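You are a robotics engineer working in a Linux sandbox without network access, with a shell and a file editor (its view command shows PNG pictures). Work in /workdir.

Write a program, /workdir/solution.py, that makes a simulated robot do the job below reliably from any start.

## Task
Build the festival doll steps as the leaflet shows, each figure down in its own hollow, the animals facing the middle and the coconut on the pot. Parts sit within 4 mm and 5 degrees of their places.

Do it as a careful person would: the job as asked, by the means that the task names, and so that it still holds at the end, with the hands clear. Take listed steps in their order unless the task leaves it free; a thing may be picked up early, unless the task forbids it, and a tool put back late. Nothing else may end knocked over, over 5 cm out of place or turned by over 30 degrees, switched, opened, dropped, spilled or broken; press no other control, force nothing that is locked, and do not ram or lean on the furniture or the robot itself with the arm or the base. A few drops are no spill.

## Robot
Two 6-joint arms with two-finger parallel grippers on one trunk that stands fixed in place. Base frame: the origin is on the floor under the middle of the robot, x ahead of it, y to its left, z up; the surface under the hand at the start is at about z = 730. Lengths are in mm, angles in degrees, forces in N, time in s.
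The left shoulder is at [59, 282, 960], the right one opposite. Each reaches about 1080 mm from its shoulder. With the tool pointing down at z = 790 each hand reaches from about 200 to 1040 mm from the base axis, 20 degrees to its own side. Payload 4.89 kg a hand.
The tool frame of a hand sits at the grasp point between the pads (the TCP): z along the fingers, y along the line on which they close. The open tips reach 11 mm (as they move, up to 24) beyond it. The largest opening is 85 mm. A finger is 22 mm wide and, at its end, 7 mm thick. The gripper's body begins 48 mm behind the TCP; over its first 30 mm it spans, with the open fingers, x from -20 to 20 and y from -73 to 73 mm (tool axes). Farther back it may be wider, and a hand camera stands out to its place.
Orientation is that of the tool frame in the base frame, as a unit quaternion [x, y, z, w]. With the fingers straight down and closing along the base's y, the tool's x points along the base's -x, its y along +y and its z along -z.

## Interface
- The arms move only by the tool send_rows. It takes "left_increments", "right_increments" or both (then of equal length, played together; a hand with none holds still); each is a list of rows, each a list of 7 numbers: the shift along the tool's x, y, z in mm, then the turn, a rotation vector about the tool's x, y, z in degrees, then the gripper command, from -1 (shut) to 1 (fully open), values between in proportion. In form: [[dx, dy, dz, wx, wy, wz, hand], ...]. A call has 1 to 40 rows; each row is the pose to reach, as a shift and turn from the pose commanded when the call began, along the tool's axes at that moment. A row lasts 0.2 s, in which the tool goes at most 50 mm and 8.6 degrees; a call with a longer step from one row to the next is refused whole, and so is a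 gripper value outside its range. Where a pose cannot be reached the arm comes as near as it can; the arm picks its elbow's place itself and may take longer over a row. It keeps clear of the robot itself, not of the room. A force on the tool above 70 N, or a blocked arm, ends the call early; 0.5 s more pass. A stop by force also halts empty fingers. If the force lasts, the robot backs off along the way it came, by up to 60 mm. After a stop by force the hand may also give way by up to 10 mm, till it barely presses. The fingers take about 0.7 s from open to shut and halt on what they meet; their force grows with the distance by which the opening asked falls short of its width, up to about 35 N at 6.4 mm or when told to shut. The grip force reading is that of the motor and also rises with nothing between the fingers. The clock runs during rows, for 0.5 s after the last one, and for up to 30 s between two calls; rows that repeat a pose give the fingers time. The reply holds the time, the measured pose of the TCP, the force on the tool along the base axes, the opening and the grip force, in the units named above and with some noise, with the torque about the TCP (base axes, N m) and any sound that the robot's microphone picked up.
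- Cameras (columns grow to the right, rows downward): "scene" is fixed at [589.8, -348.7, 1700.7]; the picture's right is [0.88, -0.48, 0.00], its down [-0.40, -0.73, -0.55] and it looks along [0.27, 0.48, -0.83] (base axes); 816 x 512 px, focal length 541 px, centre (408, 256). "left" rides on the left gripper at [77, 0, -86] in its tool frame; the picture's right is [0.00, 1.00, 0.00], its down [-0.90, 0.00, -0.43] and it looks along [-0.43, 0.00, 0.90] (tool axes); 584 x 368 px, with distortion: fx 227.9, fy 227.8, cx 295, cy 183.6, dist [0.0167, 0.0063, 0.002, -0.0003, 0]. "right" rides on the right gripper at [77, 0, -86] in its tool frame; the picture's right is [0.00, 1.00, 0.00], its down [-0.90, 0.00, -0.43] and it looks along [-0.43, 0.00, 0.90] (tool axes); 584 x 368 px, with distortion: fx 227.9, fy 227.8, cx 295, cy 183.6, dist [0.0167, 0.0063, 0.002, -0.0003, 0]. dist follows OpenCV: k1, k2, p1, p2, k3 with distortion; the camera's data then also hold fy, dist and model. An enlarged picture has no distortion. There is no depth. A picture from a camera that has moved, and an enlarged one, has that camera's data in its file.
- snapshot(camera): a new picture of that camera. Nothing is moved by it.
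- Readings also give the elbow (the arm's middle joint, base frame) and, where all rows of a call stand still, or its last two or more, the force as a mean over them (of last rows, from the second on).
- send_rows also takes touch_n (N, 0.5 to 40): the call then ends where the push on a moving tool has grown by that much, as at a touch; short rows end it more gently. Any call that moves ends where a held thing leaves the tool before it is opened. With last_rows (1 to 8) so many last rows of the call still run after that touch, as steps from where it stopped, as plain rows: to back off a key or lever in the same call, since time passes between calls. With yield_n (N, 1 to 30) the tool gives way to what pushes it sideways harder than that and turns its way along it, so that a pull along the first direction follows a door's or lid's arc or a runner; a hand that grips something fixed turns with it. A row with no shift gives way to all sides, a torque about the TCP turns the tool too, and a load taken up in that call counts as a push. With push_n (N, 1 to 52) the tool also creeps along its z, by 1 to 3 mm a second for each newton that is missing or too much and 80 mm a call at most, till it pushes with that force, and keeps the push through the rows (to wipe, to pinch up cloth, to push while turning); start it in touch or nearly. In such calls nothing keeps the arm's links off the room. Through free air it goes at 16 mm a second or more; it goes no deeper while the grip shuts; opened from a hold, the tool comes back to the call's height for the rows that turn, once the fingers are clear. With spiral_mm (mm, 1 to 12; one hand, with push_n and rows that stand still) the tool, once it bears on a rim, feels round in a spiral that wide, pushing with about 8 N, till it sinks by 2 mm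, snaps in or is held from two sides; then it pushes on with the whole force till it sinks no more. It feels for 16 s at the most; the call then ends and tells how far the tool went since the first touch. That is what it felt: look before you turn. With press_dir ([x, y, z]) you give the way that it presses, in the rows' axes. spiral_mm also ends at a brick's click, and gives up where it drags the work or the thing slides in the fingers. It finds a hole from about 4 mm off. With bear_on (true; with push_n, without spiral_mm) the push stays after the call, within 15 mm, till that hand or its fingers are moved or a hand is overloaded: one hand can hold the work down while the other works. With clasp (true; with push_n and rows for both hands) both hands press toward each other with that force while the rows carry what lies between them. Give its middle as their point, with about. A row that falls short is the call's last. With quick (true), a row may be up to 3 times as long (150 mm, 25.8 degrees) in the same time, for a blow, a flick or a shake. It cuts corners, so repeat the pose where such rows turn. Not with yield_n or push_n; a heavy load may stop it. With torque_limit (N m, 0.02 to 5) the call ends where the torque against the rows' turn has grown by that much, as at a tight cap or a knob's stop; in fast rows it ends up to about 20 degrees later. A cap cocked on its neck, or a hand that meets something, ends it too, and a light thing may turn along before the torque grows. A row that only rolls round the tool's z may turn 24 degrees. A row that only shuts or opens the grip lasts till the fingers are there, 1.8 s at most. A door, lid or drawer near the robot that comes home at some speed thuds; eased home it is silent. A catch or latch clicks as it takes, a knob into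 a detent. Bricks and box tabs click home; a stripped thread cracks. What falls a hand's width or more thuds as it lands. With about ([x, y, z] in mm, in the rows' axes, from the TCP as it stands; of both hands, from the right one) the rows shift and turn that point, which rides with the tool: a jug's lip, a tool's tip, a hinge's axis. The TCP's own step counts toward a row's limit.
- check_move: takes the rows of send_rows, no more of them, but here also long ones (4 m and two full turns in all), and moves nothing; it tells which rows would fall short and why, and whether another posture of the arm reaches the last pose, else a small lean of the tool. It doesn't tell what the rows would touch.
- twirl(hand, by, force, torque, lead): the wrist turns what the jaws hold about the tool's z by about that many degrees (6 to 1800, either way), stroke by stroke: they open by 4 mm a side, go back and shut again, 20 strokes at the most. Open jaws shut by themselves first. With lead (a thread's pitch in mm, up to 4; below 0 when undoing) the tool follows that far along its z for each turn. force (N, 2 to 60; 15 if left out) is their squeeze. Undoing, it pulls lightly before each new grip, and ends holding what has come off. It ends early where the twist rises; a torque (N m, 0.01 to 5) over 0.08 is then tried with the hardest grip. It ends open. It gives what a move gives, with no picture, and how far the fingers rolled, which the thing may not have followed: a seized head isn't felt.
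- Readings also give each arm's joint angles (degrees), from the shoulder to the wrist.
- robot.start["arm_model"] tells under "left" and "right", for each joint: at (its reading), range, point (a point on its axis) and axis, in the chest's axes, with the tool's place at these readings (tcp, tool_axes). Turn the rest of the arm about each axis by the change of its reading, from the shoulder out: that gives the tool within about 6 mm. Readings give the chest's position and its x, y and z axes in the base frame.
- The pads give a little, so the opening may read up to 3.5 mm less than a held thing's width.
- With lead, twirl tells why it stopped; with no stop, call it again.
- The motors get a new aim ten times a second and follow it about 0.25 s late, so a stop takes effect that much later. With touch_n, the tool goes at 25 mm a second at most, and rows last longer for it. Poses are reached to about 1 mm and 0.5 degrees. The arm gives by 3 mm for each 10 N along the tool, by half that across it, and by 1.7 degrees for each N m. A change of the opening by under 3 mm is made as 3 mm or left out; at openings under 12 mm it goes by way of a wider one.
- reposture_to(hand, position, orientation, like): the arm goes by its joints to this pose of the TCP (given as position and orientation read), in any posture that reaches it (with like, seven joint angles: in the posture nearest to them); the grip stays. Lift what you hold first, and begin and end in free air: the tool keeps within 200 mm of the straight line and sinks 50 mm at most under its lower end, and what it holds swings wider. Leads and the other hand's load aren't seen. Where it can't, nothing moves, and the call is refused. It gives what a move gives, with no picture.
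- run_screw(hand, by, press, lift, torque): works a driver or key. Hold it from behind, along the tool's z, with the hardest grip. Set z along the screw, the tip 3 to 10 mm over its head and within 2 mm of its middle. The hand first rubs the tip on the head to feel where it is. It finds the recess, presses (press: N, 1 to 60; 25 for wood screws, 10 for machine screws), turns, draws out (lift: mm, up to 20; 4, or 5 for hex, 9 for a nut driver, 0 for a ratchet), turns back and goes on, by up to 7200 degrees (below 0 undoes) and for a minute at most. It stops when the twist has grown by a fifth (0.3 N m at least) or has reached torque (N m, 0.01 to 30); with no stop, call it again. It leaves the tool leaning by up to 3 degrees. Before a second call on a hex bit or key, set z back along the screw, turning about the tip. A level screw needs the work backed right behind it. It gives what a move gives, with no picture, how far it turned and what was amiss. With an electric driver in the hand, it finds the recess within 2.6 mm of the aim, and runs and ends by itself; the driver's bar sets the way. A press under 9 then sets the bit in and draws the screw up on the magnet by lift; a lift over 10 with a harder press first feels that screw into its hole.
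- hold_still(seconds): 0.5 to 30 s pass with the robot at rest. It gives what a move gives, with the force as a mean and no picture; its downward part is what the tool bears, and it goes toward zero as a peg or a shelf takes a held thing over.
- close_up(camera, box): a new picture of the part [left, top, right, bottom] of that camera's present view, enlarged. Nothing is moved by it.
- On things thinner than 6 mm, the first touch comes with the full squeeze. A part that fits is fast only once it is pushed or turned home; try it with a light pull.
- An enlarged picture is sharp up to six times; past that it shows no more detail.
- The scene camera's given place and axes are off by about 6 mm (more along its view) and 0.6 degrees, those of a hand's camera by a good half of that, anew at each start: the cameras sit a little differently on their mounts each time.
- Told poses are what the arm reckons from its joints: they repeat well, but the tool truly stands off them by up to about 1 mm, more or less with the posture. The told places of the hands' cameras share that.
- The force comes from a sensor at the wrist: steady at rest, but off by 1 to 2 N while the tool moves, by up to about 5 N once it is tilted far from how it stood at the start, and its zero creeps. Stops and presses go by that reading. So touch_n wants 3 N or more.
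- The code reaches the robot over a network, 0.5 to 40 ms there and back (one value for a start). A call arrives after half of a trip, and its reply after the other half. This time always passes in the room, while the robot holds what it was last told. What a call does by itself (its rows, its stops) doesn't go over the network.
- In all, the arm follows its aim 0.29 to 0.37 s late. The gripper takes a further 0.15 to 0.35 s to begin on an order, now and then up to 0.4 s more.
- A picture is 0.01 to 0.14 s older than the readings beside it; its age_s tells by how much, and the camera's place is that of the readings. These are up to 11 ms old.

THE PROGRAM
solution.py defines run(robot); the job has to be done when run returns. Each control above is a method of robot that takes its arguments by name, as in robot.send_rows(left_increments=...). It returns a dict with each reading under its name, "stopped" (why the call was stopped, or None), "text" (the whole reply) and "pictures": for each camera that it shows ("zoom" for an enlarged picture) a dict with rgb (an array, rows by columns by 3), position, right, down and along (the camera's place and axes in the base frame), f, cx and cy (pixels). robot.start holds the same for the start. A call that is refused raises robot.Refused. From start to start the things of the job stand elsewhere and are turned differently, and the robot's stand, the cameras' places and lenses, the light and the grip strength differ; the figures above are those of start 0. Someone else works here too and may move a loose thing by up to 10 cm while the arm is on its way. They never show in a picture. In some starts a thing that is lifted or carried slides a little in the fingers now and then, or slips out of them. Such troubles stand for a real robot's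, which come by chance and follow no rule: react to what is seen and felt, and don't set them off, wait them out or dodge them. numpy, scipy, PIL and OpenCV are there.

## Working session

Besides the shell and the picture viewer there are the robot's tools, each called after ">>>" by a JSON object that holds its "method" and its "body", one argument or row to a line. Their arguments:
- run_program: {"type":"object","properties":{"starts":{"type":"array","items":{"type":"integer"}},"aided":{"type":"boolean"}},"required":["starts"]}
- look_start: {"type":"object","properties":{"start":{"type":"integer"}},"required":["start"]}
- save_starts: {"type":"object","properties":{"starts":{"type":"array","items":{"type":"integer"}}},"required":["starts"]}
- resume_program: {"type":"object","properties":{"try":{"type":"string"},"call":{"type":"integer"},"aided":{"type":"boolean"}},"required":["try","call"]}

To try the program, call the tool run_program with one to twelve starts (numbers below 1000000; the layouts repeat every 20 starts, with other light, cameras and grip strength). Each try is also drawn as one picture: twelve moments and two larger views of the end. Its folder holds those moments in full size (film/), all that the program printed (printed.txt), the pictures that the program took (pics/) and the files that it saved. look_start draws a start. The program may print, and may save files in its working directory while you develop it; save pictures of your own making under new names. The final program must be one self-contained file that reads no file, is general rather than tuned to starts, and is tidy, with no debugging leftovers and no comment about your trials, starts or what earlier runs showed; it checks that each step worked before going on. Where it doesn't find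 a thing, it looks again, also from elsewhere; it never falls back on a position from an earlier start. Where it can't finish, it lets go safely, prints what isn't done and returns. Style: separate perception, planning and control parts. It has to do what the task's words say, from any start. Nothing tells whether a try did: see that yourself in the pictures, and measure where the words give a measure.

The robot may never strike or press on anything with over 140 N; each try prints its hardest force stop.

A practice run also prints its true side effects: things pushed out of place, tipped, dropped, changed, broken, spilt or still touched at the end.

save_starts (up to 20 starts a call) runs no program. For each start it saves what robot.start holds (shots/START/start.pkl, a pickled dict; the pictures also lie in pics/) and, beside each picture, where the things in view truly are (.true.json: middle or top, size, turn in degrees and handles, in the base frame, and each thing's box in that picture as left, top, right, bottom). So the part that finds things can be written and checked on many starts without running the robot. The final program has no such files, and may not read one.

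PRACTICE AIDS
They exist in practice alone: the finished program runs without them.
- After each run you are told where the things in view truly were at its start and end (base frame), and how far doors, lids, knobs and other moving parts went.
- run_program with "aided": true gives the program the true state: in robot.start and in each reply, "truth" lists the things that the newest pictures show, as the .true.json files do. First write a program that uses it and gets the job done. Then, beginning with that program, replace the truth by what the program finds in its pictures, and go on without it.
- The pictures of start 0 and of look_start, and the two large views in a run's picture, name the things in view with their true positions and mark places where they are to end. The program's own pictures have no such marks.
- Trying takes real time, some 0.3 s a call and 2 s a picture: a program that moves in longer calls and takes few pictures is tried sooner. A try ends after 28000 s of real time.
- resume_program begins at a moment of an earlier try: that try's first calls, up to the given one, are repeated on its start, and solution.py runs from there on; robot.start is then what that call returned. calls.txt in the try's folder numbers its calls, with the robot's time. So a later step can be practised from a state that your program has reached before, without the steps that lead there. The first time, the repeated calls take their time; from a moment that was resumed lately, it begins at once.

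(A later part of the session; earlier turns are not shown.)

>>> {"method": "run_program", "body": {
  "starts": [88,81,82,85],
  "aided": true
}}

```text
start 88: the program ran to its end; ended at 635 s after 343 calls; force stops 0; side effects: none; picture: runs/026_start88/film.png
truly, at the start (base frame, mm): grooved stand base middle [849.0, 217.0, 739.0], turned -93.0 degrees; stepped side middle [903.0, 509.0, 805.0], turned -87.0 degrees; stepped side middle [942.0, 511.0, 805.0], turned -87.0 degrees; patterned apron middle [864.0, 507.0, 752.0], turned -87.0 degrees; painted arch middle [959.0, -93.0, 795.0], turned -91.0 degrees; stand tread middle [666.0, 498.0, 743.0], turned -87.0 degrees; stand tread middle [740.0, 502.0, 743.0], turned -87.0 degrees; stand tread middle [814.0, 505.0, 743.0], turned -87.0 degrees; toy parrot middle [867.0, -91.0, 764.0], turned -1.0 degrees; toy pot middle [693.0, -149.0, 756.0], turned -91.0 degrees; toy parrot middle [778.0, 30.0, 764.0], turned -1.0 degrees; toy elephant middle [775.0, -210.0, 761.0], turned 179.0 degrees; toy tower middle [870.0, -31.0, 767.0], turned -91.0 degrees; toy elephant middle [694.0, 31.0, 761.0], turned 179.0 degrees; toy cow middle [781.0, -90.0, 765.0], turned -1.0 degrees; toy drum middle [695.0, -29.0, 761.0], turned -91.0 degrees
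truly, at the end (base frame, mm): grooved stand base middle [825.0, 218.0, 739.0], turned -93.0 degrees; stepped side middle [854.0, 314.0, 802.0], turned -3.0 degrees; stepped side middle [844.0, 118.0, 802.0], turned -3.0 degrees; patterned apron middle [772.0, 220.0, 763.0], turned -93.0 degrees; painted arch middle [923.0, 213.0, 889.0], turned -93.0 degrees; stand tread middle [786.0, 219.0, 783.0], turned -93.0 degrees; stand tread middle [838.0, 217.0, 823.0], turned -93.0 degrees; stand tread middle [890.0, 214.0, 863.0], turned -93.0 degrees; toy parrot middle [893.0, 277.0, 889.0], turned -92.0 degrees; toy pot middle [891.0, 214.0, 881.0], turned -61.0 degrees; toy parrot middle [887.0, 152.0, 889.0], turned 88.0 degrees; toy elephant middle [841.0, 275.0, 846.0], turned -92.0 degrees; toy tower middle [838.0, 217.0, 852.0], turned -94.0 degrees; toy elephant middle [835.0, 159.0, 846.0], turned 86.0 degrees; toy cow middle [783.0, 162.0, 810.0], turned 87.0 degrees; toy drum middle [787.0, 219.0, 806.0], turned -89.0 degrees
The doll steps are built.
sim 634 cpu 71 wall 1506 calls 343 pics 142 MB 310

start 81: the program ran to its end; ended at 4396 s after 1653 calls; force stops 0; side effects: none; picture: runs/026_start81/film.png
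truly, at the start (base frame, mm): grooved stand base middle [852.0, 209.0, 739.0], turned -89.0 degrees; stepped side middle [904.0, 505.0, 805.0], turned -87.0 degrees; stepped side middle [943.0, 507.0, 805.0], turned -87.0 degrees; patterned apron middle [865.0, 503.0, 752.0], turned -87.0 degrees; painted arch middle [961.0, -83.0, 795.0], turned -87.0 degrees; stand tread middle [668.0, 493.0, 743.0], turned -87.0 degrees; stand tread middle [742.0, 497.0, 743.0], turned -87.0 degrees; stand tread middle [816.0, 500.0, 743.0], turned -87.0 degrees; toy parrot middle [869.0, -87.0, 764.0], turned 3.0 degrees; toy pot middle [699.0, -155.0, 756.0], turned -87.0 degrees; toy parrot middle [774.0, 29.0, 764.0], turned 3.0 degrees; toy elephant middle [785.0, -211.0, 761.0], turned -177.0 degrees; toy tower middle [869.0, -27.0, 767.0], turned -87.0 degrees; toy elephant middle [689.0, 25.0, 761.0], turned -177.0 degrees; toy cow middle [783.0, -91.0, 765.0], turned 3.0 degrees; toy drum middle [694.0, -35.0, 761.0], turned -87.0 degrees
truly, at the end (base frame, mm): grooved stand base middle [852.0, 221.0, 739.0], turned -90.0 degrees; stepped side middle [877.0, 319.0, 802.0], turned 0.0 degrees; stepped side middle [876.0, 123.0, 802.0], turned 0.0 degrees; patterned apron middle [800.0, 221.0, 763.0], turned -90.0 degrees; painted arch middle [951.0, 221.0, 889.0], turned -90.0 degrees; stand tread middle [814.0, 221.0, 783.0], turned -90.0 degrees; stand tread middle [866.0, 220.0, 823.0], turned -90.0 degrees; stand tread middle [918.0, 220.0, 863.0], turned -90.0 degrees; toy parrot middle [918.0, 159.0, 889.0], turned 104.0 degrees; toy pot middle [918.0, 220.0, 881.0], turned -100.0 degrees; toy parrot middle [918.0, 283.0, 889.0], turned -91.0 degrees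; toy elephant middle [742.0, 524.0, 761.0], turned -1.0 degrees; toy tower middle [866.0, 221.0, 852.0], turned -2.0 degrees; toy elephant middle [867.0, 278.0, 846.0], turned -90.0 degrees; toy cow middle [815.0, 278.0, 810.0], turned -90.0 degrees; toy drum middle [815.0, 221.0, 806.0], turned -50.0 degrees
left parrot: the parrot was let go for a test
right parrot: the parrot was let go for a test
tower: the tower was let go for a test
tower: the tower does not sit right
drum: the drum was let go for a test
right cow: the cow was let go for a test
basket: the basket was let go for a test
basket: the basket was not gripped
basket: the basket was not gripped
basket: the basket was not gripped
basket: the basket was not gripped
basket: the basket was not gripped
basket: the base is not where it was
basket: the base could not be found again
basket: the base is not where it was
basket: the base could not be found again
basket: the base is not where it was
basket: the base could not be found again
basket: the base is not where it was
basket: the base could not be found again
basket: the base is not where it was
left lamp: the base could not be found again
left lamp: the lamp was let go for a test
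left lamp: the lamp is not where it was
left lamp: the base is not where it was
left lamp: the base could not be found again
left lamp: the base is not where it was
left lamp: the base could not be found again
left lamp: the base is not where it was
left lamp: the base could not be found again
left lamp: the base is not where it was
left lamp: the base could not be found again
left lamp: the base is not where it was
left lamp: the base could not be found again
left lamp: the base is not where it was
left lamp: the base could not be found again
left lamp: the base is not where it was
left lamp: the base could not be found again
left lamp: the base is not where it was
left lamp: the base could not be found again
left lamp: the base is not where it was
left lamp: the base could not be found again
right elephant: the tread is not where it was
middle tread: the tread cannot be taken as it seems to lie
middle tread: the tread cannot be taken as it seems to lie
middle tread: the tread cannot be taken as it seems to lie
middle tread: the tread cannot be taken as it seems to lie
middle tread: the tread cannot be taken as it seems to lie
middle tread: the tread cannot be taken as it seems to lie
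Not done: middle tread, right elephant, drum, left cow, right cow, basket, left lamp, right lamp
sim 4396 cpu 1152 wall 10132 calls 1653 pics 713 MB 393

start 82: the program ran to its end; ended at 2155 s after 1051 calls; force stops 0; side effects: none; picture: runs/026_start82/film.png
truly, at the start (base frame, mm): grooved stand base middle [855.0, 229.0, 739.0], turned -80.0 degrees; stepped side middle [906.0, 537.0, 805.0], turned -90.0 degrees; stepped side middle [945.0, 537.0, 805.0], turned -90.0 degrees; patterned apron middle [867.0, 537.0, 752.0], turned -90.0 degrees; painted arch middle [972.0, -101.0, 795.0], turned -91.0 degrees; stand tread middle [669.0, 536.0, 743.0], turned -90.0 degrees; stand tread middle [743.0, 536.0, 743.0], turned -90.0 degrees; stand tread middle [817.0, 537.0, 743.0], turned -90.0 degrees; toy parrot middle [880.0, -99.0, 764.0], turned -1.0 degrees; toy pot middle [706.0, -156.0, 756.0], turned -91.0 degrees; toy parrot middle [793.0, 22.0, 764.0], turned -1.0 degrees; toy elephant middle [789.0, -218.0, 761.0], turned 179.0 degrees; toy tower middle [883.0, -39.0, 767.0], turned -91.0 degrees; toy elephant middle [708.0, 24.0, 761.0], turned 179.0 degrees; toy cow middle [794.0, -98.0, 765.0], turned -1.0 degrees; toy drum middle [708.0, -36.0, 761.0], turned -91.0 degrees
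truly, at the end (base frame, mm): grooved stand base middle [861.0, 239.0, 739.0], turned -77.0 degrees; stepped side middle [864.0, 340.0, 802.0], turned 13.0 degrees; stepped side middle [906.0, 148.0, 802.0], turned 13.0 degrees; patterned apron middle [810.0, 228.0, 763.0], turned -77.0 degrees; painted arch middle [957.0, 260.0, 889.0], turned -77.0 degrees; stand tread middle [823.0, 230.0, 783.0], turned -77.0 degrees; stand tread middle [874.0, 242.0, 823.0], turned -78.0 degrees; stand tread middle [925.0, 254.0, 863.0], turned -78.0 degrees; toy parrot middle [938.0, 193.0, 889.0], turned 109.0 degrees; toy pot middle [924.0, 253.0, 881.0], turned -144.0 degrees; toy parrot middle [911.0, 315.0, 889.0], turned -78.0 degrees; toy elephant middle [886.0, 185.0, 846.0], turned 100.0 degrees; toy tower middle [874.0, 242.0, 852.0], turned -78.0 degrees; toy elephant middle [862.0, 299.0, 846.0], turned -78.0 degrees; toy cow middle [811.0, 286.0, 810.0], turned -77.0 degrees; toy drum middle [824.0, 230.0, 806.0], turned -84.0 degrees
pot: the pot was let go for a test
left parrot: the parrot slipped out of the fingers
coconut: the coconut was let go for a test
coconut: the left arm has no free way
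coconut: the coconut cannot be taken as planned
coconut: the coconut was not gripped
coconut: the coconut cannot be taken as it seems to lie
coconut: the coconut cannot be taken as it seems to lie
coconut: the coconut cannot be taken as it seems to lie
coconut: the coconut cannot be taken as it seems to lie
coconut: the coconut cannot be taken as it seems to lie
coconut: the coconut cannot be taken as it seems to lie
left cow: the cow was let go for a test
basket: the basket was let go for a test
basket: the cow is not where it was
left cow: the tread is not where it was
left cow: the left arm has no free way
left cow: the left arm has no free way
left cow: the left arm has no free way
left cow: the left arm has no free way
left cow: the left arm has no free way
left cow: the left arm has no free way
left cow: the left arm has no free way
left cow: the left arm has no free way
left cow: the left arm has no free way
left cow: the left arm has no free way
left cow: the left arm has no free way
left cow: the left arm has no free way
left cow: the left arm has no free way
left cow: the left arm has no free way
left cow: the left arm has no free way
left cow: the left arm has no free way
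left cow: the left arm has no free way
left cow: the left arm has no free way
left cow: the left arm has no free way
left cow: the left arm has no free way
left cow: the left arm has no free way
Not done: coconut
sim 2155 cpu 529 wall 4765 calls 1051 pics 520 MB 434

start 85: the program ran to its end; ended at 1578 s after 657 calls; force stops 4, the hardest at 451 N; side effects: go tread on the floor; picture: runs/026_start85/film.png
truly, at the start (base frame, mm): grooved stand base middle [794.0, 228.0, 739.0], turned -88.0 degrees; stepped side middle [909.0, 540.0, 805.0], turned -94.0 degrees; stepped side middle [947.0, 537.0, 805.0], turned -94.0 degrees; patterned apron middle [870.0, 543.0, 752.0], turned -94.0 degrees; painted arch middle [950.0, -71.0, 795.0], turned -87.0 degrees; stand tread middle [672.0, 557.0, 743.0], turned -94.0 degrees; stand tread middle [746.0, 552.0, 743.0], turned -94.0 degrees; stand tread middle [820.0, 546.0, 743.0], turned -94.0 degrees; toy parrot middle [858.0, -76.0, 764.0], turned 3.0 degrees; toy pot middle [688.0, -144.0, 756.0], turned -87.0 degrees; toy parrot middle [762.0, 40.0, 764.0], turned 3.0 degrees; toy elephant middle [774.0, -200.0, 761.0], turned -177.0 degrees; toy tower middle [857.0, -16.0, 767.0], turned -87.0 degrees; toy elephant middle [677.0, 35.0, 761.0], turned -177.0 degrees; toy cow middle [772.0, -80.0, 765.0], turned 3.0 degrees; toy drum middle [682.0, -25.0, 761.0], turned -87.0 degrees
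truly, at the end (base frame, mm): grooved stand base middle [803.0, 370.0, 739.0], turned -92.0 degrees; stepped side middle [832.0, 467.0, 802.0], turned -2.0 degrees; stepped side middle [825.0, 272.0, 802.0], turned -2.0 degrees; patterned apron middle [751.0, 373.0, 763.0], turned -92.0 degrees; painted arch middle [902.0, 367.0, 889.0], turned -92.0 degrees; stand tread middle [553.0, -36.0, 5.0], turned 166.0 degrees; stand tread middle [818.0, 370.0, 823.0], turned -92.0 degrees; stand tread middle [869.0, 368.0, 863.0], turned -92.0 degrees; toy parrot middle [841.0, 415.0, 876.0], turned -63.0 degrees; toy pot middle [868.0, 368.0, 885.0], turned -27.0 degrees; toy parrot middle [885.0, 326.0, 877.0], turned 144.0 degrees; toy elephant middle [827.0, 448.0, 847.0], turned -99.0 degrees; toy tower middle [830.0, 397.0, 839.0], turned 78.0 degrees; toy elephant middle [808.0, 284.0, 839.0], turned 167.0 degrees; toy cow middle [867.0, -51.0, 749.0], turned -72.0 degrees; toy drum middle [845.0, 154.0, 746.0], turned -1.0 degrees
right side: the side slipped out of the fingers
pot: the pot was let go for a test
left parrot: the parrot was let go for a test
right parrot: the parrot was not gripped
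right parrot: the parrot does not sit right
left elephant: the elephant was let go for a test
drum: the drum was let go for a test
drum: the right arm has no free way
drum: the right arm has no free way
drum: the right arm has no free way
drum: the right arm has no free way
drum: the right arm has no free way
drum: the left arm was held up on its way
drum: the left arm was held up on its way
drum: the drum cannot be taken as it seems to lie
drum: the drum could not be found again
left cow: the cow is not where it was
left cow: the tread is not where it was
low tread: the tread could not be found again
Not done: low tread, drum, left cow, right cow, basket, left lamp, right lamp
sim 1578 cpu 811 wall 4578 calls 657 pics 313 MB 463
```

```bash
cd /workdir; ls runs | tail -20; wc -l src/*.py; ls -la solution.py dev/final_025.py
```

```text
024_start74
024_start75
024_start76
024_start77
024_start78
024_start79
025_start80
025_start81
025_start82
025_start83
025_start84
025_start85
025_start86
025_start87
025_start88
025_start89
026_start81
026_start82
026_start85
026_start88
   246 src/a_geometry.py
   323 src/b_models.py
   113 src/c_body.py
   348 src/d_vision.py
   380 src/e_world.py
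   464 src/f_planning.py
   113 src/g_control.py
   393 src/h_job.py
  2380 total
-rw-r--r-- 1 agent agent 123727 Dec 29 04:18 dev/final_025.py
-rw-r--r-- 1 agent agent 136124 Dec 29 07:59 solution.py
```

```bash
cd /workdir; ls runs/026_start85 | head; wc -l runs/026_start85/log.txt; cat runs/026_start85/printed.txt | tail -60
```

```text
calls.txt
film
film.png
log.txt
ov
pics
printed.txt
solution.py
986 runs/026_start85/log.txt
right side: the side slipped out of the fingers
pot: the pot was let go for a test
left parrot: the parrot was let go for a test
right parrot: the parrot was not gripped
right parrot: the parrot does not sit right
left elephant: the elephant was let go for a test
drum: the drum was let go for a test
drum: the right arm has no free way
drum: the right arm has no free way
drum: the right arm has no free way
drum: the right arm has no free way
drum: the right arm has no free way
drum: the left arm was held up on its way
drum: the left arm was held up on its way
drum: the drum cannot be taken as it seems to lie
drum: the drum could not be found again
left cow: the cow is not where it was
left cow: the tread is not where it was
low tread: the tread could not be found again
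Not done: low tread, drum, left cow, right cow, basket, left lamp, right lamp
sim 1578 cpu 811 wall 4578 calls 657 pics 313 MB 463
```

```bash
cd /workdir; cp dev/final_025.py solution.py; grep -n -i "held up\|no free way\|stopped\|force" runs/026_start85/log.txt | head -60; echo; grep -n -i "stop" runs/026_start85/calls.txt | head -20
```

```text
100: 112.3 c60    STOPPED stopped in row 7 (left hand): the held thing left the tool; the commanded pose is now the measured one
609: 839.8 c408   STOPPED stopped in row 4 (left hand): the force on the tool passed its limit at 451 N (the readings are from after the stop); the commanded pose is now the measured one
610: 843.3 c409   STOPPED stopped in row 1 (left hand): the force on the tool passed its limit at 226 N (the readings are from after the stop); the commanded pose is now the measured one
612: 846.9 c410   STOPPED stopped in row 4 (left hand): the force on the tool passed its limit at 101 N (the readings are from after the stop); the commanded pose is now the measured one
632: 901.3 c422   TROUBLE shove the right arm has no free way
634: 901.3 c422   TROUBLE shove the right arm has no free way
636: 901.3 c422   TROUBLE shove the right arm has no free way
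638: 901.3 c422   TROUBLE shove the right arm has no free way
640: 901.3 c422   TROUBLE shove the right arm has no free way
664:1026.8 c439   STOPPED stopped in row 8 (left hand): the arm was blocked (forearm on something outside); the commanded pose is now the measured one
665:1026.8 c439   TROUBLE shove the left arm was held up on its way
667:1038.0 c440   STOPPED stopped in row 10 (left hand): the force on the tool passed its limit at 101 N (the readings are from after the stop); the commanded pose is now the measured one
668:1038.0 c440   TROUBLE shove the left arm was held up on its way
```

```bash
cd /workdir; cat src/g_control.py src/h_job.py
```

```text
# =============================================================================
# Control
# =============================================================================

class Trouble(Exception):
    """A step did not go as planned."""


class Lost(Trouble):
    """A thing is not where it was thought to be."""

    def __init__(self, thing, why):
        super().__init__(f"the {thing.kind.name} {why}")
        self.thing = thing


class Hand:
    """Moves one arm and its gripper, and knows what they hold."""

    def __init__(self, robot, name):
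        self.robot, self.name, self.arm = robot, name, Arm(name)
        self.opening = FULL_OPENING
        self.load = self.grasp = None
        self.read(robot.start)
        self.aim = self.pose

    @property
    def pads(self):
        """The frame between the pads, with y along the line of closing and z as nearly down as can be."""
        return self.pose @ shift(0, 0, 12) @ turn(Y, np.degrees(np.arctan2(-self.pose[2, 0], -self.pose[2, 2])))

    def read(self, reply):
        self.pose = frame(Rotation.from_quat(reply[f"{self.name}_orientation"]).as_matrix(), reply[f"{self.name}_position"])
        self.joints = np.delete(reply[f"{self.name}_joint angles"], 2)
        self.width = reply[f"{self.name}_width"]
        if self.load:
            self.load.pose = self.pose @ inverse(self.grasp.pose)

    def send(self, poses, rest=2, **guards):
        """Goes through the poses and rests for so many rows; tells whether nothing stopped it."""
        grip = float(np.clip(2 * self.opening / FULL_OPENING - 1, -1, 1))
        rows = [[*map(float, untwist(inverse(self.aim) @ pose)), grip] for pose in list(poses) + list(poses[-1:]) * rest]
        reply = self.robot.send_rows(**{f"{self.name}_increments": rows}, **guards)
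        self.read(reply)
        arrived = not reply["stopped"] and apart(self.pose, poses[-1])[0] < 5
        if arrived:
            self.aim = between(poses[-1], self.pose, 0.35 if rest else 0)
        else:
            way = [between(a, b, share) for a, b in zip([self.aim] + poses, poses) for share in np.linspace(0, 1, 12)]
            nearest = min(way, key=lambda pose: sum(apart(pose, self.pose)))
            self.aim = nearest if max(apart(nearest, self.pose)) < 2 else self.pose
        if self.load and self.width < self.grasp.width - 4:
            self.check_grip()
        return arrived

    def check_grip(self):
        """Lets the fingers settle, and makes sure that something is still between them."""
        self.read(self.robot.hold_still(seconds=0.8))
        self.grasp.width = self.width
        if self.width < 3:
            thing, self.load = self.load, None
            raise Lost(thing, "slipped out of the fingers")

    def travel(self, corners):
        """Follows straight lines in the joint angles, slowly near their ends."""
        poses = []
        for a, b in zip(corners, corners[1:]):
            fine = self.arm.tool(np.linspace(a, b, 40))
            lengths = [max(distance / 45, angle / 7.7) for distance, angle in map(apart, fine, fine[1:])]
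            done = np.r_[0, np.cumsum(lengths)]
            count = int(np.ceil(done[-1] + 1.4))
            speeds = np.minimum(1, 0.45 * (1 + np.minimum(np.arange(count), np.arange(count)[::-1])))
            shares = np.interp(np.cumsum(speeds) / speeds.sum() * done[-1], done, np.linspace(0, 1, 40))
            poses += list(self.arm.tool(a + shares[:, None] * (b - a)))
        while poses:
            count = next((k for k, pose in enumerate(poses[:37]) if apart(self.aim, pose)[1] > 165), min(37, len(poses)))
            some, poses = poses[:count], poses[count:]
            if not self.send(some, 0 if poses else 2):
                raise Trouble(f"the {self.name} arm was held up on its way")

    def slide(self, *legs, rest=0, **guards):
        """Goes straight to the pose of each leg, by steps of at most its length; tells whether it got there."""
        poses = [self.aim]
        for target, step in legs:
            distance, angle = apart(poses[-1], target)
            count = int(np.clip(np.ceil(max(distance / step, angle / 4)), 1, 24))
            poses += [between(poses[-1], target, (k + 1) / count) for k in range(count)]
        return self.send(poses[1:], rest, **guards)

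    def set_opening(self, opening):
        self.opening = opening
        self.send([self.aim], 0)

    def close_on(self, thing, grasp):
        """Shuts the fingers; tells whether they hold something of the right width."""
        self.set_opening(0)
        if not -4.5 < self.width - grasp.width < 2.5:
            return False
        self.load, self.grasp = thing, replace(grasp, width=self.width)
        self.regard(thing.pose)
        return True

    def regard(self, pose):
        """Takes the held thing to be at this pose."""
        self.load.pose, self.grasp.pose = pose, inverse(pose) @ self.pose

    def let_go(self, gap=RELEASE_GAP):
        """Opens a little and draws the fingers back."""
        self.load = None
        self.set_opening(np.clip(self.width + min(gap + 0.5, self.grasp.play + 0.6), 14, FULL_OPENING))
        self.slide((self.aim @ shift(0, 0, -16), 8), (self.aim @ shift(0, 0, -self.grasp.back), 16), rest=1)


# =============================================================================
# The job
# =============================================================================

PARKED = {"left": shift(480, 520, 1030) @ TOOL_DOWN, "right": shift(480, -440, 1030) @ TOOL_DOWN}
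WORK_AREA = {"left": np.array([830.0, 520.0, TABLE_Z]), "right": np.array([830.0, -80.0, TABLE_Z])}
# Places to look from: the azimuth, tilt and roll of the tool.
STATIONS = ((0, 5), (50, 15), (-50, 20), (10, 30, 180))
ALL_SIDES = ((0, 20), (65, 20), (-65, 20), (0, 0, 180))
WATCH_POSTS = ((5, 35), (25, 45), (-20, 40), (5, 25))


class Builder:
    def __init__(self, robot):
        self.world = World()
        self.hands = {name: Hand(robot, name) for name in ("left", "right")}
        self.eyes = Perception(robot, self.hands, self.world)
        self.planner = Planner(self.hands, self.world)
        self.base_is_near = False

    # ---- getting about -------------------------------------------------------

    def make_room(self, hand):
        """Parks the other hand if it is free; tells whether it moved."""
        other = self.planner.other(hand)
        if other.load or apart(other.pose, PARKED[other.name])[0] < 10:
            return False
        route = self.planner.any_route(other, PARKED[other.name])
        if route:
            other.travel(route)
        return bool(route)

    def go(self, hand, target):
        """Moves a hand through free air, parking the other one if it is in the way."""
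        if max(apart(hand.pose, target)) < 1:
            return
        route = self.planner.route(hand, target, ROOMY)
        if route is None:
            self.make_room(hand)
            route = self.planner.any_route(hand, target)
        if route is None:
            raise Trouble(f"the {hand.name} arm has no free way")
        hand.travel(route)

    def face(self, hand, target, distance, azimuth, tilt, roll=0):
        """Brings a hand's camera to look at the target, as nearly as it can from this side of its shoulder."""
        toward = target - hand.arm.shoulder
        azimuth += np.degrees(np.arctan2(toward[1], toward[0]))
        wishes = [(distance + farther, azimuth + aside, tilt + more, roll)
                  for aside in (0, -20, 20) for farther in (0, 50, 100) for more in (0, 8, 16, 28)]
        pose = self.planner.viewpoint(hand, target, wishes)
        if pose is None:
            return False
        hand.opening = FULL_OPENING
        try:
            self.go(hand, pose)
        except Trouble:
            return False
        return True

    # ---- learning where things are -------------------------------------------

    def circle(self, hand, area, distance, tiles, least):
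        """Looks at an area from one side after another, and yields the newest pictures."""
        views = []
        for station in STATIONS:
            if self.face(hand, area[0], distance, *station):
                views.append(self.eyes.look_over(hand.name, area, tiles))
                if len(views) >= least:
                    yield sum(views[-2:], [])

    def find(self, kinds, hand, area, distance, tiles=1, least=1):
        """Finds all things of these kinds that stand in an area."""
        for views in self.circle(hand, area, distance, tiles, least):
            self.eyes.discover(kinds, views, area)
            if not self.world.missing(kinds):
                return
        raise Trouble("not found: " + ", ".join(kind.name for kind in self.world.missing(kinds)))

    def calibrate(self, hand):
        base = self.world.base
        for stations in (((300, 0, 18, -110), (290, 0, 32, -15), (300, 25, 25, 70), (300, 0, 25, 150)),
                         ((330, 20, 25, 120), (330, -20, 25, 40), (330, 0, 35, -50), (330, 0, 20, -130))):
            views = [self.eyes.look(hand.name, base.corners(15)) for station in stations if self.face(hand, base.middle, *station)]
            if len(views) > 2 and self.eyes.calibrate(hand.name, views):
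                return
        raise Trouble(f"the {hand.name} camera could not be calibrated")

    def survey(self):
        world, (left, right) = self.world, self.hands.values()
        self.find([BASE], left, (WORK_AREA["left"] - 270 * Y, 150 * X, 200 * Y), 430)
        self.eyes.discover([LEAFLET], [self.eyes.look("scene")], (WORK_AREA["left"] + 300 * X, 130 * X, 250 * Y))
        for hand, kind in ((left, BOARD_TRAY), (right, FIGURE_TRAY)):
            self.calibrate(hand)
            self.find([kind], hand, (WORK_AREA[hand.name], 200 * X, 200 * Y), 450)
            tray = world.all(kind)[0]
            top = np.r_[tray.middle[:2], TRAY_Z], 175 * tray.pose[:3, 0], 160 * tray.pose[:3, 1]
            self.find(KEPT_ON[kind], hand, top, 340, 1 if hand is left else 2, 2)
        world.fixtures += [(blocks_shape(8), board.pose @ turn(Z, board.kind.blocks)) for board in world.all(SIDE, APRON, ARCH)]
        world.unexplored = []

    def free_hand(self, point):
        """The empty hand nearest to a point, with the other one out of its way."""
        hand = min((hand for hand in self.hands.values() if not hand.load), key=lambda hand: np.linalg.norm(hand.arm.shoulder - point))
        self.make_room(hand)
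        return hand

    def examine(self, thing):
        """Looks at a thing that has turned up from all round, to settle how it lies."""
        hand, kind, middle = self.free_hand(thing.middle), thing.kind, thing.middle
        views = [self.eyes.look(hand.name, thing.corners(35)) for station in ALL_SIDES
                 if self.face(hand, middle, 170 + kind.shape.radius, *station)]
        if len(views) > 1:
            self.world.forget(thing)
            reach = 10 + 0.3 * kind.shape.radius
            self.eyes.discover([kind], views, (middle, reach * X, reach * Y), fallen=True)

    def search(self, stray):
        """Searches where a lost thing was last, then farther around, and notes what else was disturbed there."""
        world, last = self.world, np.r_[stray.middle[:2], TRAY_Z]
        for middle, reach, distance in [(last, 125, 270), (last, 260, 400)] + [(middle, 280, 420) for middle in WORK_AREA.values()]:
            area = middle, reach * X, reach * Y
            for views in self.circle(self.free_hand(middle), area, distance + stray.kind.shape.radius, 2 if stray.kind.is_figure else 1, 2):
                if stray is world.base or not self.eyes.is_borne_out(world.base, views):
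                    self.eyes.locate_stand(views, area)
                    self.base_is_near = False
                self.eyes.review(views, last, 110)
                for thing in self.eyes.discover(PARTS, views, area, fallen=True):
                    self.examine(thing)
                if stray not in world.strays:
                    return
        world.strays.remove(stray)
        raise Trouble(f"the {stray.kind.name} could not be found again")

    def inspect(self):
        """Looks the stand over, and frees the places of things that sit right in neither of two looks."""
        world, doubtful, looks = self.world, self.world.open_places, 0
        hand = self.free_hand(world.base.middle)
        for station in ((0, 25), (30, 15), (-25, 30)):
            if doubtful and looks < 2 and self.face(hand, world.base.middle + 90 * Z, 320, *station):
                doubtful, looks = [place for place in doubtful if not self.sits_right(hand, place)], looks + 1
        for place in doubtful if looks else ():
            world.forget(place.thing)

    def sits_right(self, hand, place):
        """A rough check from afar, which leaves the close measure of the thing as it was."""
        world, thing = self.world, place.thing
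        offset = inverse(world.seat(place)) @ thing.pose
        sits = self.eyes.locate_placed(place, [self.eyes.look(hand.name, thing.corners(25))]) and world.fits(place, thing, 1.8)
        thing.pose = world.seat(place) @ offset
        return sits

    # ---- taking and leaving --------------------------------------------------

    def reach_for(self, hand, thing, grasp):
        """Looks at a thing from just behind the grasp, moves in and shuts the fingers on it."""
        self.planner.failures[hand, thing, grasp] += 1
        hand.opening = self.planner.opening_for(hand, thing, grasp)
        back, giver = shift(0, 0, -grasp.back), self.planner.other(hand)
        self.go(hand, thing.pose @ grasp.pose @ back)
        if abs(hand.width - hand.opening) > 3:
            hand.set_opening(hand.opening)
        expected, shows = thing.middle, self.eyes.locate(thing, [self.eyes.look(hand.name, thing.corners(14))])
        if giver.load is not thing and (not shows or np.linalg.norm(thing.middle - expected) > 8):
            raise Lost(thing, "is not where it was")
        if not shows:
            giver.check_grip()
            raise Trouble(f"the {thing.kind.name} does not show in the other hand")
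        for neighbour in self.eyes.gone([self.eyes.look(hand.name)], thing.middle, 120):
            raise Lost(neighbour, "is not where it was")
        target = thing.pose @ grasp.pose
        if not self.planner.is_clear(hand, target, thing, hand.opening):
            raise Trouble(f"the {thing.kind.name} cannot be taken as planned")
        hand.slide((target @ shift(0, 0, 4 - grasp.back), 5), (target @ shift(0, 0, -8), 5), (target, 3), touch_n=6)
        if apart(hand.pose, target)[0] > 2.5 or not hand.close_on(thing, grasp):
            self.planner.failures[grasp.style] += 1
            hand.set_opening(min(grasp.width + grasp.play, FULL_OPENING))
            hand.slide((hand.aim @ back, 12))
            raise Trouble(f"the {thing.kind.name} was not handed over") if giver.load is thing else Lost(thing, "was not gripped")
        self.planner.failures[hand, thing, grasp] -= 1

    def pick(self, hand, thing, grasp):
        self.reach_for(hand, thing, grasp)
        hand.slide((shift(0, 0, LIFT) @ hand.aim, 8))

    def bring(self, hand, pose):
        """Carries the held thing to a pose in the air, and looks how it sits in the fingers."""
        self.go(hand, pose @ hand.grasp.pose)
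        if not self.eyes.locate_held(hand, [self.eyes.look(hand.name, hand.load.corners(14))]):
            hand.check_grip()

    def hand_over(self, giver, pose, grasp):
        self.bring(giver, pose)
        self.reach_for(self.planner.other(giver), giver.load, grasp)
        giver.let_go(2 * RELEASE_GAP)

    def set_down(self, hand, pose):
        self.bring(hand, shift(0, 0, LIFT) @ pose)
        hand.slide((shift(0, 0, 8) @ pose @ hand.grasp.pose, 5), (shift(0, 0, -8) @ pose @ hand.grasp.pose, 2), touch_n=3)
        hand.let_go()

    def set_aside(self, hand, wanted=()):
        cost, pose = self.planner.choose_spot(hand, hand.load, hand.grasp, shunned=wanted)
        if not np.isfinite(cost):
            raise Trouble(f"there is no room to set the {hand.load.kind.name} down")
        self.set_down(hand, pose)

    def shove(self, thing, hand, stroke, pull):
        """Slides a thing with the shut fingers, and leaves it to be looked for where it has come to lie."""
        self.planner.shoved.append((thing.middle, pull))
        hand.opening, start = 0, thing.pose @ stroke.pose
        self.go(hand, start @ shift(0, 0, -stroke.back))
        touched = not hand.slide((start @ shift(0, 0, -12), 5), (start, 2), touch_n=4)
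        hand.slide((shift(*pull - 1.5 * touched * Z) @ hand.aim, 5), touch_n=15)
        hand.slide((shift(0, 0, LIFT) @ hand.aim, 8), rest=1)
        thing.pose = shift(*hand.pose[:2, 3] - start[:2, 3]) @ thing.pose
        self.world.forget(thing)

    def draw_base_near(self):
        """Slides the base toward the robot if the arch could not be put on it otherwise."""
        world, hand, grasps = self.world, self.hands["left"], grasps_of(BASE)
        pull = self.planner.base_shift()
        if pull.any():
            self.reach_for(hand, world.base, grasps[np.argmin(self.planner.take_costs(hand, world.base, grasps))])
            hand.slide((shift(*pull) @ hand.aim, 5))
            hand.let_go()
            for place in world.places:
                if place.thing:
                    place.thing.pose = world.seat(place)
        self.base_is_near = True

    # ---- building ------------------------------------------------------------

    def watch(self, hand, place, attempt):
        """Brings the other hand's camera to look at a place; gives the names of the cameras that see it."""
        watcher = self.planner.other(hand)
        target, distance = (self.world.seat(place)[:3, 3] + 20 * Z, 340) if place.kind.is_figure else (self.world.base.middle + 70 * Z, 440)
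        return [hand.name] + [watcher.name] * self.face(watcher, target, distance, *WATCH_POSTS[attempt])

    def measure(self, hand, place, cameras):
        """Looks at the held thing and at its place. Gives how far the thing was from where it was
        thought to be, or infinity if the pictures leave doubt."""
        thing, expected = hand.load, hand.load.pose
        seat = Thing(thing.kind, self.world.nearest_seat(place, thing.pose))
        points = np.vstack([thing.corners(8), seat.corners(30)])
        held, borne = self.eyes.measure(hand, place, [self.eyes.look(camera, points) for camera in cameras])
        if not held:
            hand.check_grip()
        if len(cameras) > 1 and not borne:
            raise Lost(self.world.bearer(place), "is not where it was")
        return apart(expected, thing.pose)[0] if held and borne else np.inf

    def insert(self, hand, place, nudge, slack):
        """Lowers the held thing till it touches; tells whether it got down to its seat, and lifts it again if not."""
        kind, seated = place.kind, shift(*nudge) @ self.world.nearest_seat(place, hand.load.pose) @ hand.grasp.pose
        if not self.planner.is_clear(hand, seated, hand.load, hand.width + RELEASE_GAP):
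            raise Trouble(f"the {kind.name} has slid too far in the fingers")
        above, rim, below = (shift(0, 0, height) @ seated for height in (kind.entry + 7, kind.entry + 2, -6))
        hand.slide((above, 5), (rim, 2), (below, 2), touch_n=4 if kind.is_figure else 9)
        if hand.pose[2, 3] - seated[2, 3] < slack:
            return True
        hand.slide((above, 8), (shift(*hover_shift(kind, self.world.base.pose)) @ seated, 8), rest=2)
        return False

    def put(self, hand, place, seat):
        """Puts the held thing into its place and checks that it sits there.
        Where an end catches and tips up, the next aim is nudged away from that end."""
        thing, kind, cameras, nudge = hand.load, place.kind, [hand.name], np.zeros(3)
        self.go(hand, shift(*hover_shift(kind, self.world.base.pose)) @ seat @ hand.grasp.pose)
        for attempt in range(len(WATCH_POSTS)):
            upright, lengthwise = thing.pose[:3, 2], hand.pads[:3, 0]
            if attempt or kind.entry > HOLLOW_DEPTH or self.measure(hand, place, cameras) > 2.5:
                cameras = self.watch(hand, place, attempt)
                if self.measure(hand, place, cameras) == np.inf:
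                    continue
            if attempt:
                nudge += lengthwise * np.clip(50 * (thing.pose[:3, 2] - upright) @ lengthwise, -0.6, 0.6)
            if self.insert(hand, place, nudge, 1.8 + 0.5 * attempt):
                break
        else:
            hand.grasp.setbacks += 1
            self.inspect()
            raise Trouble(f"the {kind.name} does not go into its place")
        hand.let_go()
        place.thing = thing
        if not self.eyes.locate_placed(place, [self.eyes.look(camera, thing.corners(25)) for camera in cameras]):
            raise Lost(thing, "did not stay in its place")
        if not self.world.fits(place, thing):
            place.thing = None
            raise Trouble(f"the {kind.name} does not sit right")

    def fetch(self, place):
        """Picks up a thing for the place, or one that is in the way; what cannot be taken is slid free first."""
        world, planner = self.world, self.planner
        on_seat = world.crowding(place.kind, world.seat(place), 8)
        wanted = [thing for thing in on_seat if thing.kind is place.kind] or world.loose(place.kind)
        blocking = [thing for thing in on_seat if thing not in wanted]
        things = blocking or wanted

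        def choose():
            return planner.choose_clearing(blocking, wanted) if blocking else planner.choose_pick(place, wanted)

        if not (choice := choose()):
            near = [other for part in things + [Thing(place.kind, world.seat(place))] for other in world.crowding(part.kind, part.pose, 70)]
            near = [other for other in dict.fromkeys(near) if other not in blocking + wanted]
            with world.without(near):
                would_help = near and choose()
            choice = would_help and planner.choose_clearing(near, wanted)
        if choice:
            self.pick(*choice)
        elif shove := planner.choose_shove(things[0]):
            self.shove(things[0], *shove)
        else:
            raise Lost(things[0], "cannot be taken as it seems to lie")

    def deliver(self, hand, place):
        """Brings the held thing to its place, or first changes the grasp on it."""
        cost, seat = self.planner.choose_seat(hand, place)
        if (burden := cost + 20 * hand.grasp.setbacks) > DETOUR:
            onward, pose, grasp = self.planner.choose_regrasp(hand, hand.load, hand.grasp, self.planner.onward_costs(place, hand.load))
            if onward < burden + hand.grasp.cost:
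                return self.hand_over(hand, pose, grasp) if grasp else self.set_down(hand, pose)
        if not np.isfinite(cost):
            raise Trouble(f"the {place.kind.name} cannot be brought to its place")
        return self.put(hand, place, seat)

    def advance(self, place):
        """Takes the next step toward filling a place."""
        hand = next((hand for hand in self.hands.values() if hand.load), None)
        if self.world.strays:
            self.search(self.world.strays[0])
        elif hand and hand.load.kind is place.kind:
            self.deliver(hand, place)
        elif hand:
            self.set_aside(hand, self.world.loose(place.kind))
        elif not self.base_is_near and self.world.loose(ARCH):
            self.draw_base_near()
        else:
            self.fetch(place)

    def next_place(self, steps):
        """The first empty place that is still worth trying; only figures may be passed over."""
        at_hand = [thing.kind for thing in self.world.loose(*PARTS) + self.world.strays]
        for place in self.world.places:
            if not place.thing and self.world.bearer(place) and place.kind in at_hand and steps[place] < 30:
                return place
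            if not place.thing and not place.kind.is_figure:
                return None
        return None

    def build(self):
        self.survey()
        steps = collections.Counter()
        for _ in range(3):
            while place := self.next_place(steps):
                steps[place] += 1
                try:
                    self.advance(place)
                except Trouble as trouble:
                    print(f"{place.name}: {trouble}")
                    if isinstance(trouble, Lost):
                        self.world.forget(trouble.thing)
            if any(hand.load for hand in self.hands.values()):
                return
            self.inspect()
            if not self.next_place(steps):
                return

    def withdraw(self):
        """Leaves the hands empty and clear of the work."""
        for hand in self.hands.values():
            with contextlib.suppress(Trouble):
                if hand.load:
                    self.set_aside(hand)
            with contextlib.suppress(Trouble):
                if hand.load:
                    hand.slide((shift(0, 0, TABLE_Z - hand.pose[2, 3]) @ hand.aim, 5), touch_n=4)
                    hand.let_go()
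            with contextlib.suppress(Trouble):
                self.go(hand, PARKED[hand.name])


def run(robot):
    builder = Builder(robot)
    for phase in (builder.build, builder.withdraw):
        try:
            phase()
        except (Trouble, robot.Refused) as trouble:
            print(f"Stopped: {trouble}")
    missing = [place.name for place in builder.world.places if not place.thing]
    print("Not done: " + ", ".join(missing) if missing else "The doll steps are built.")
```

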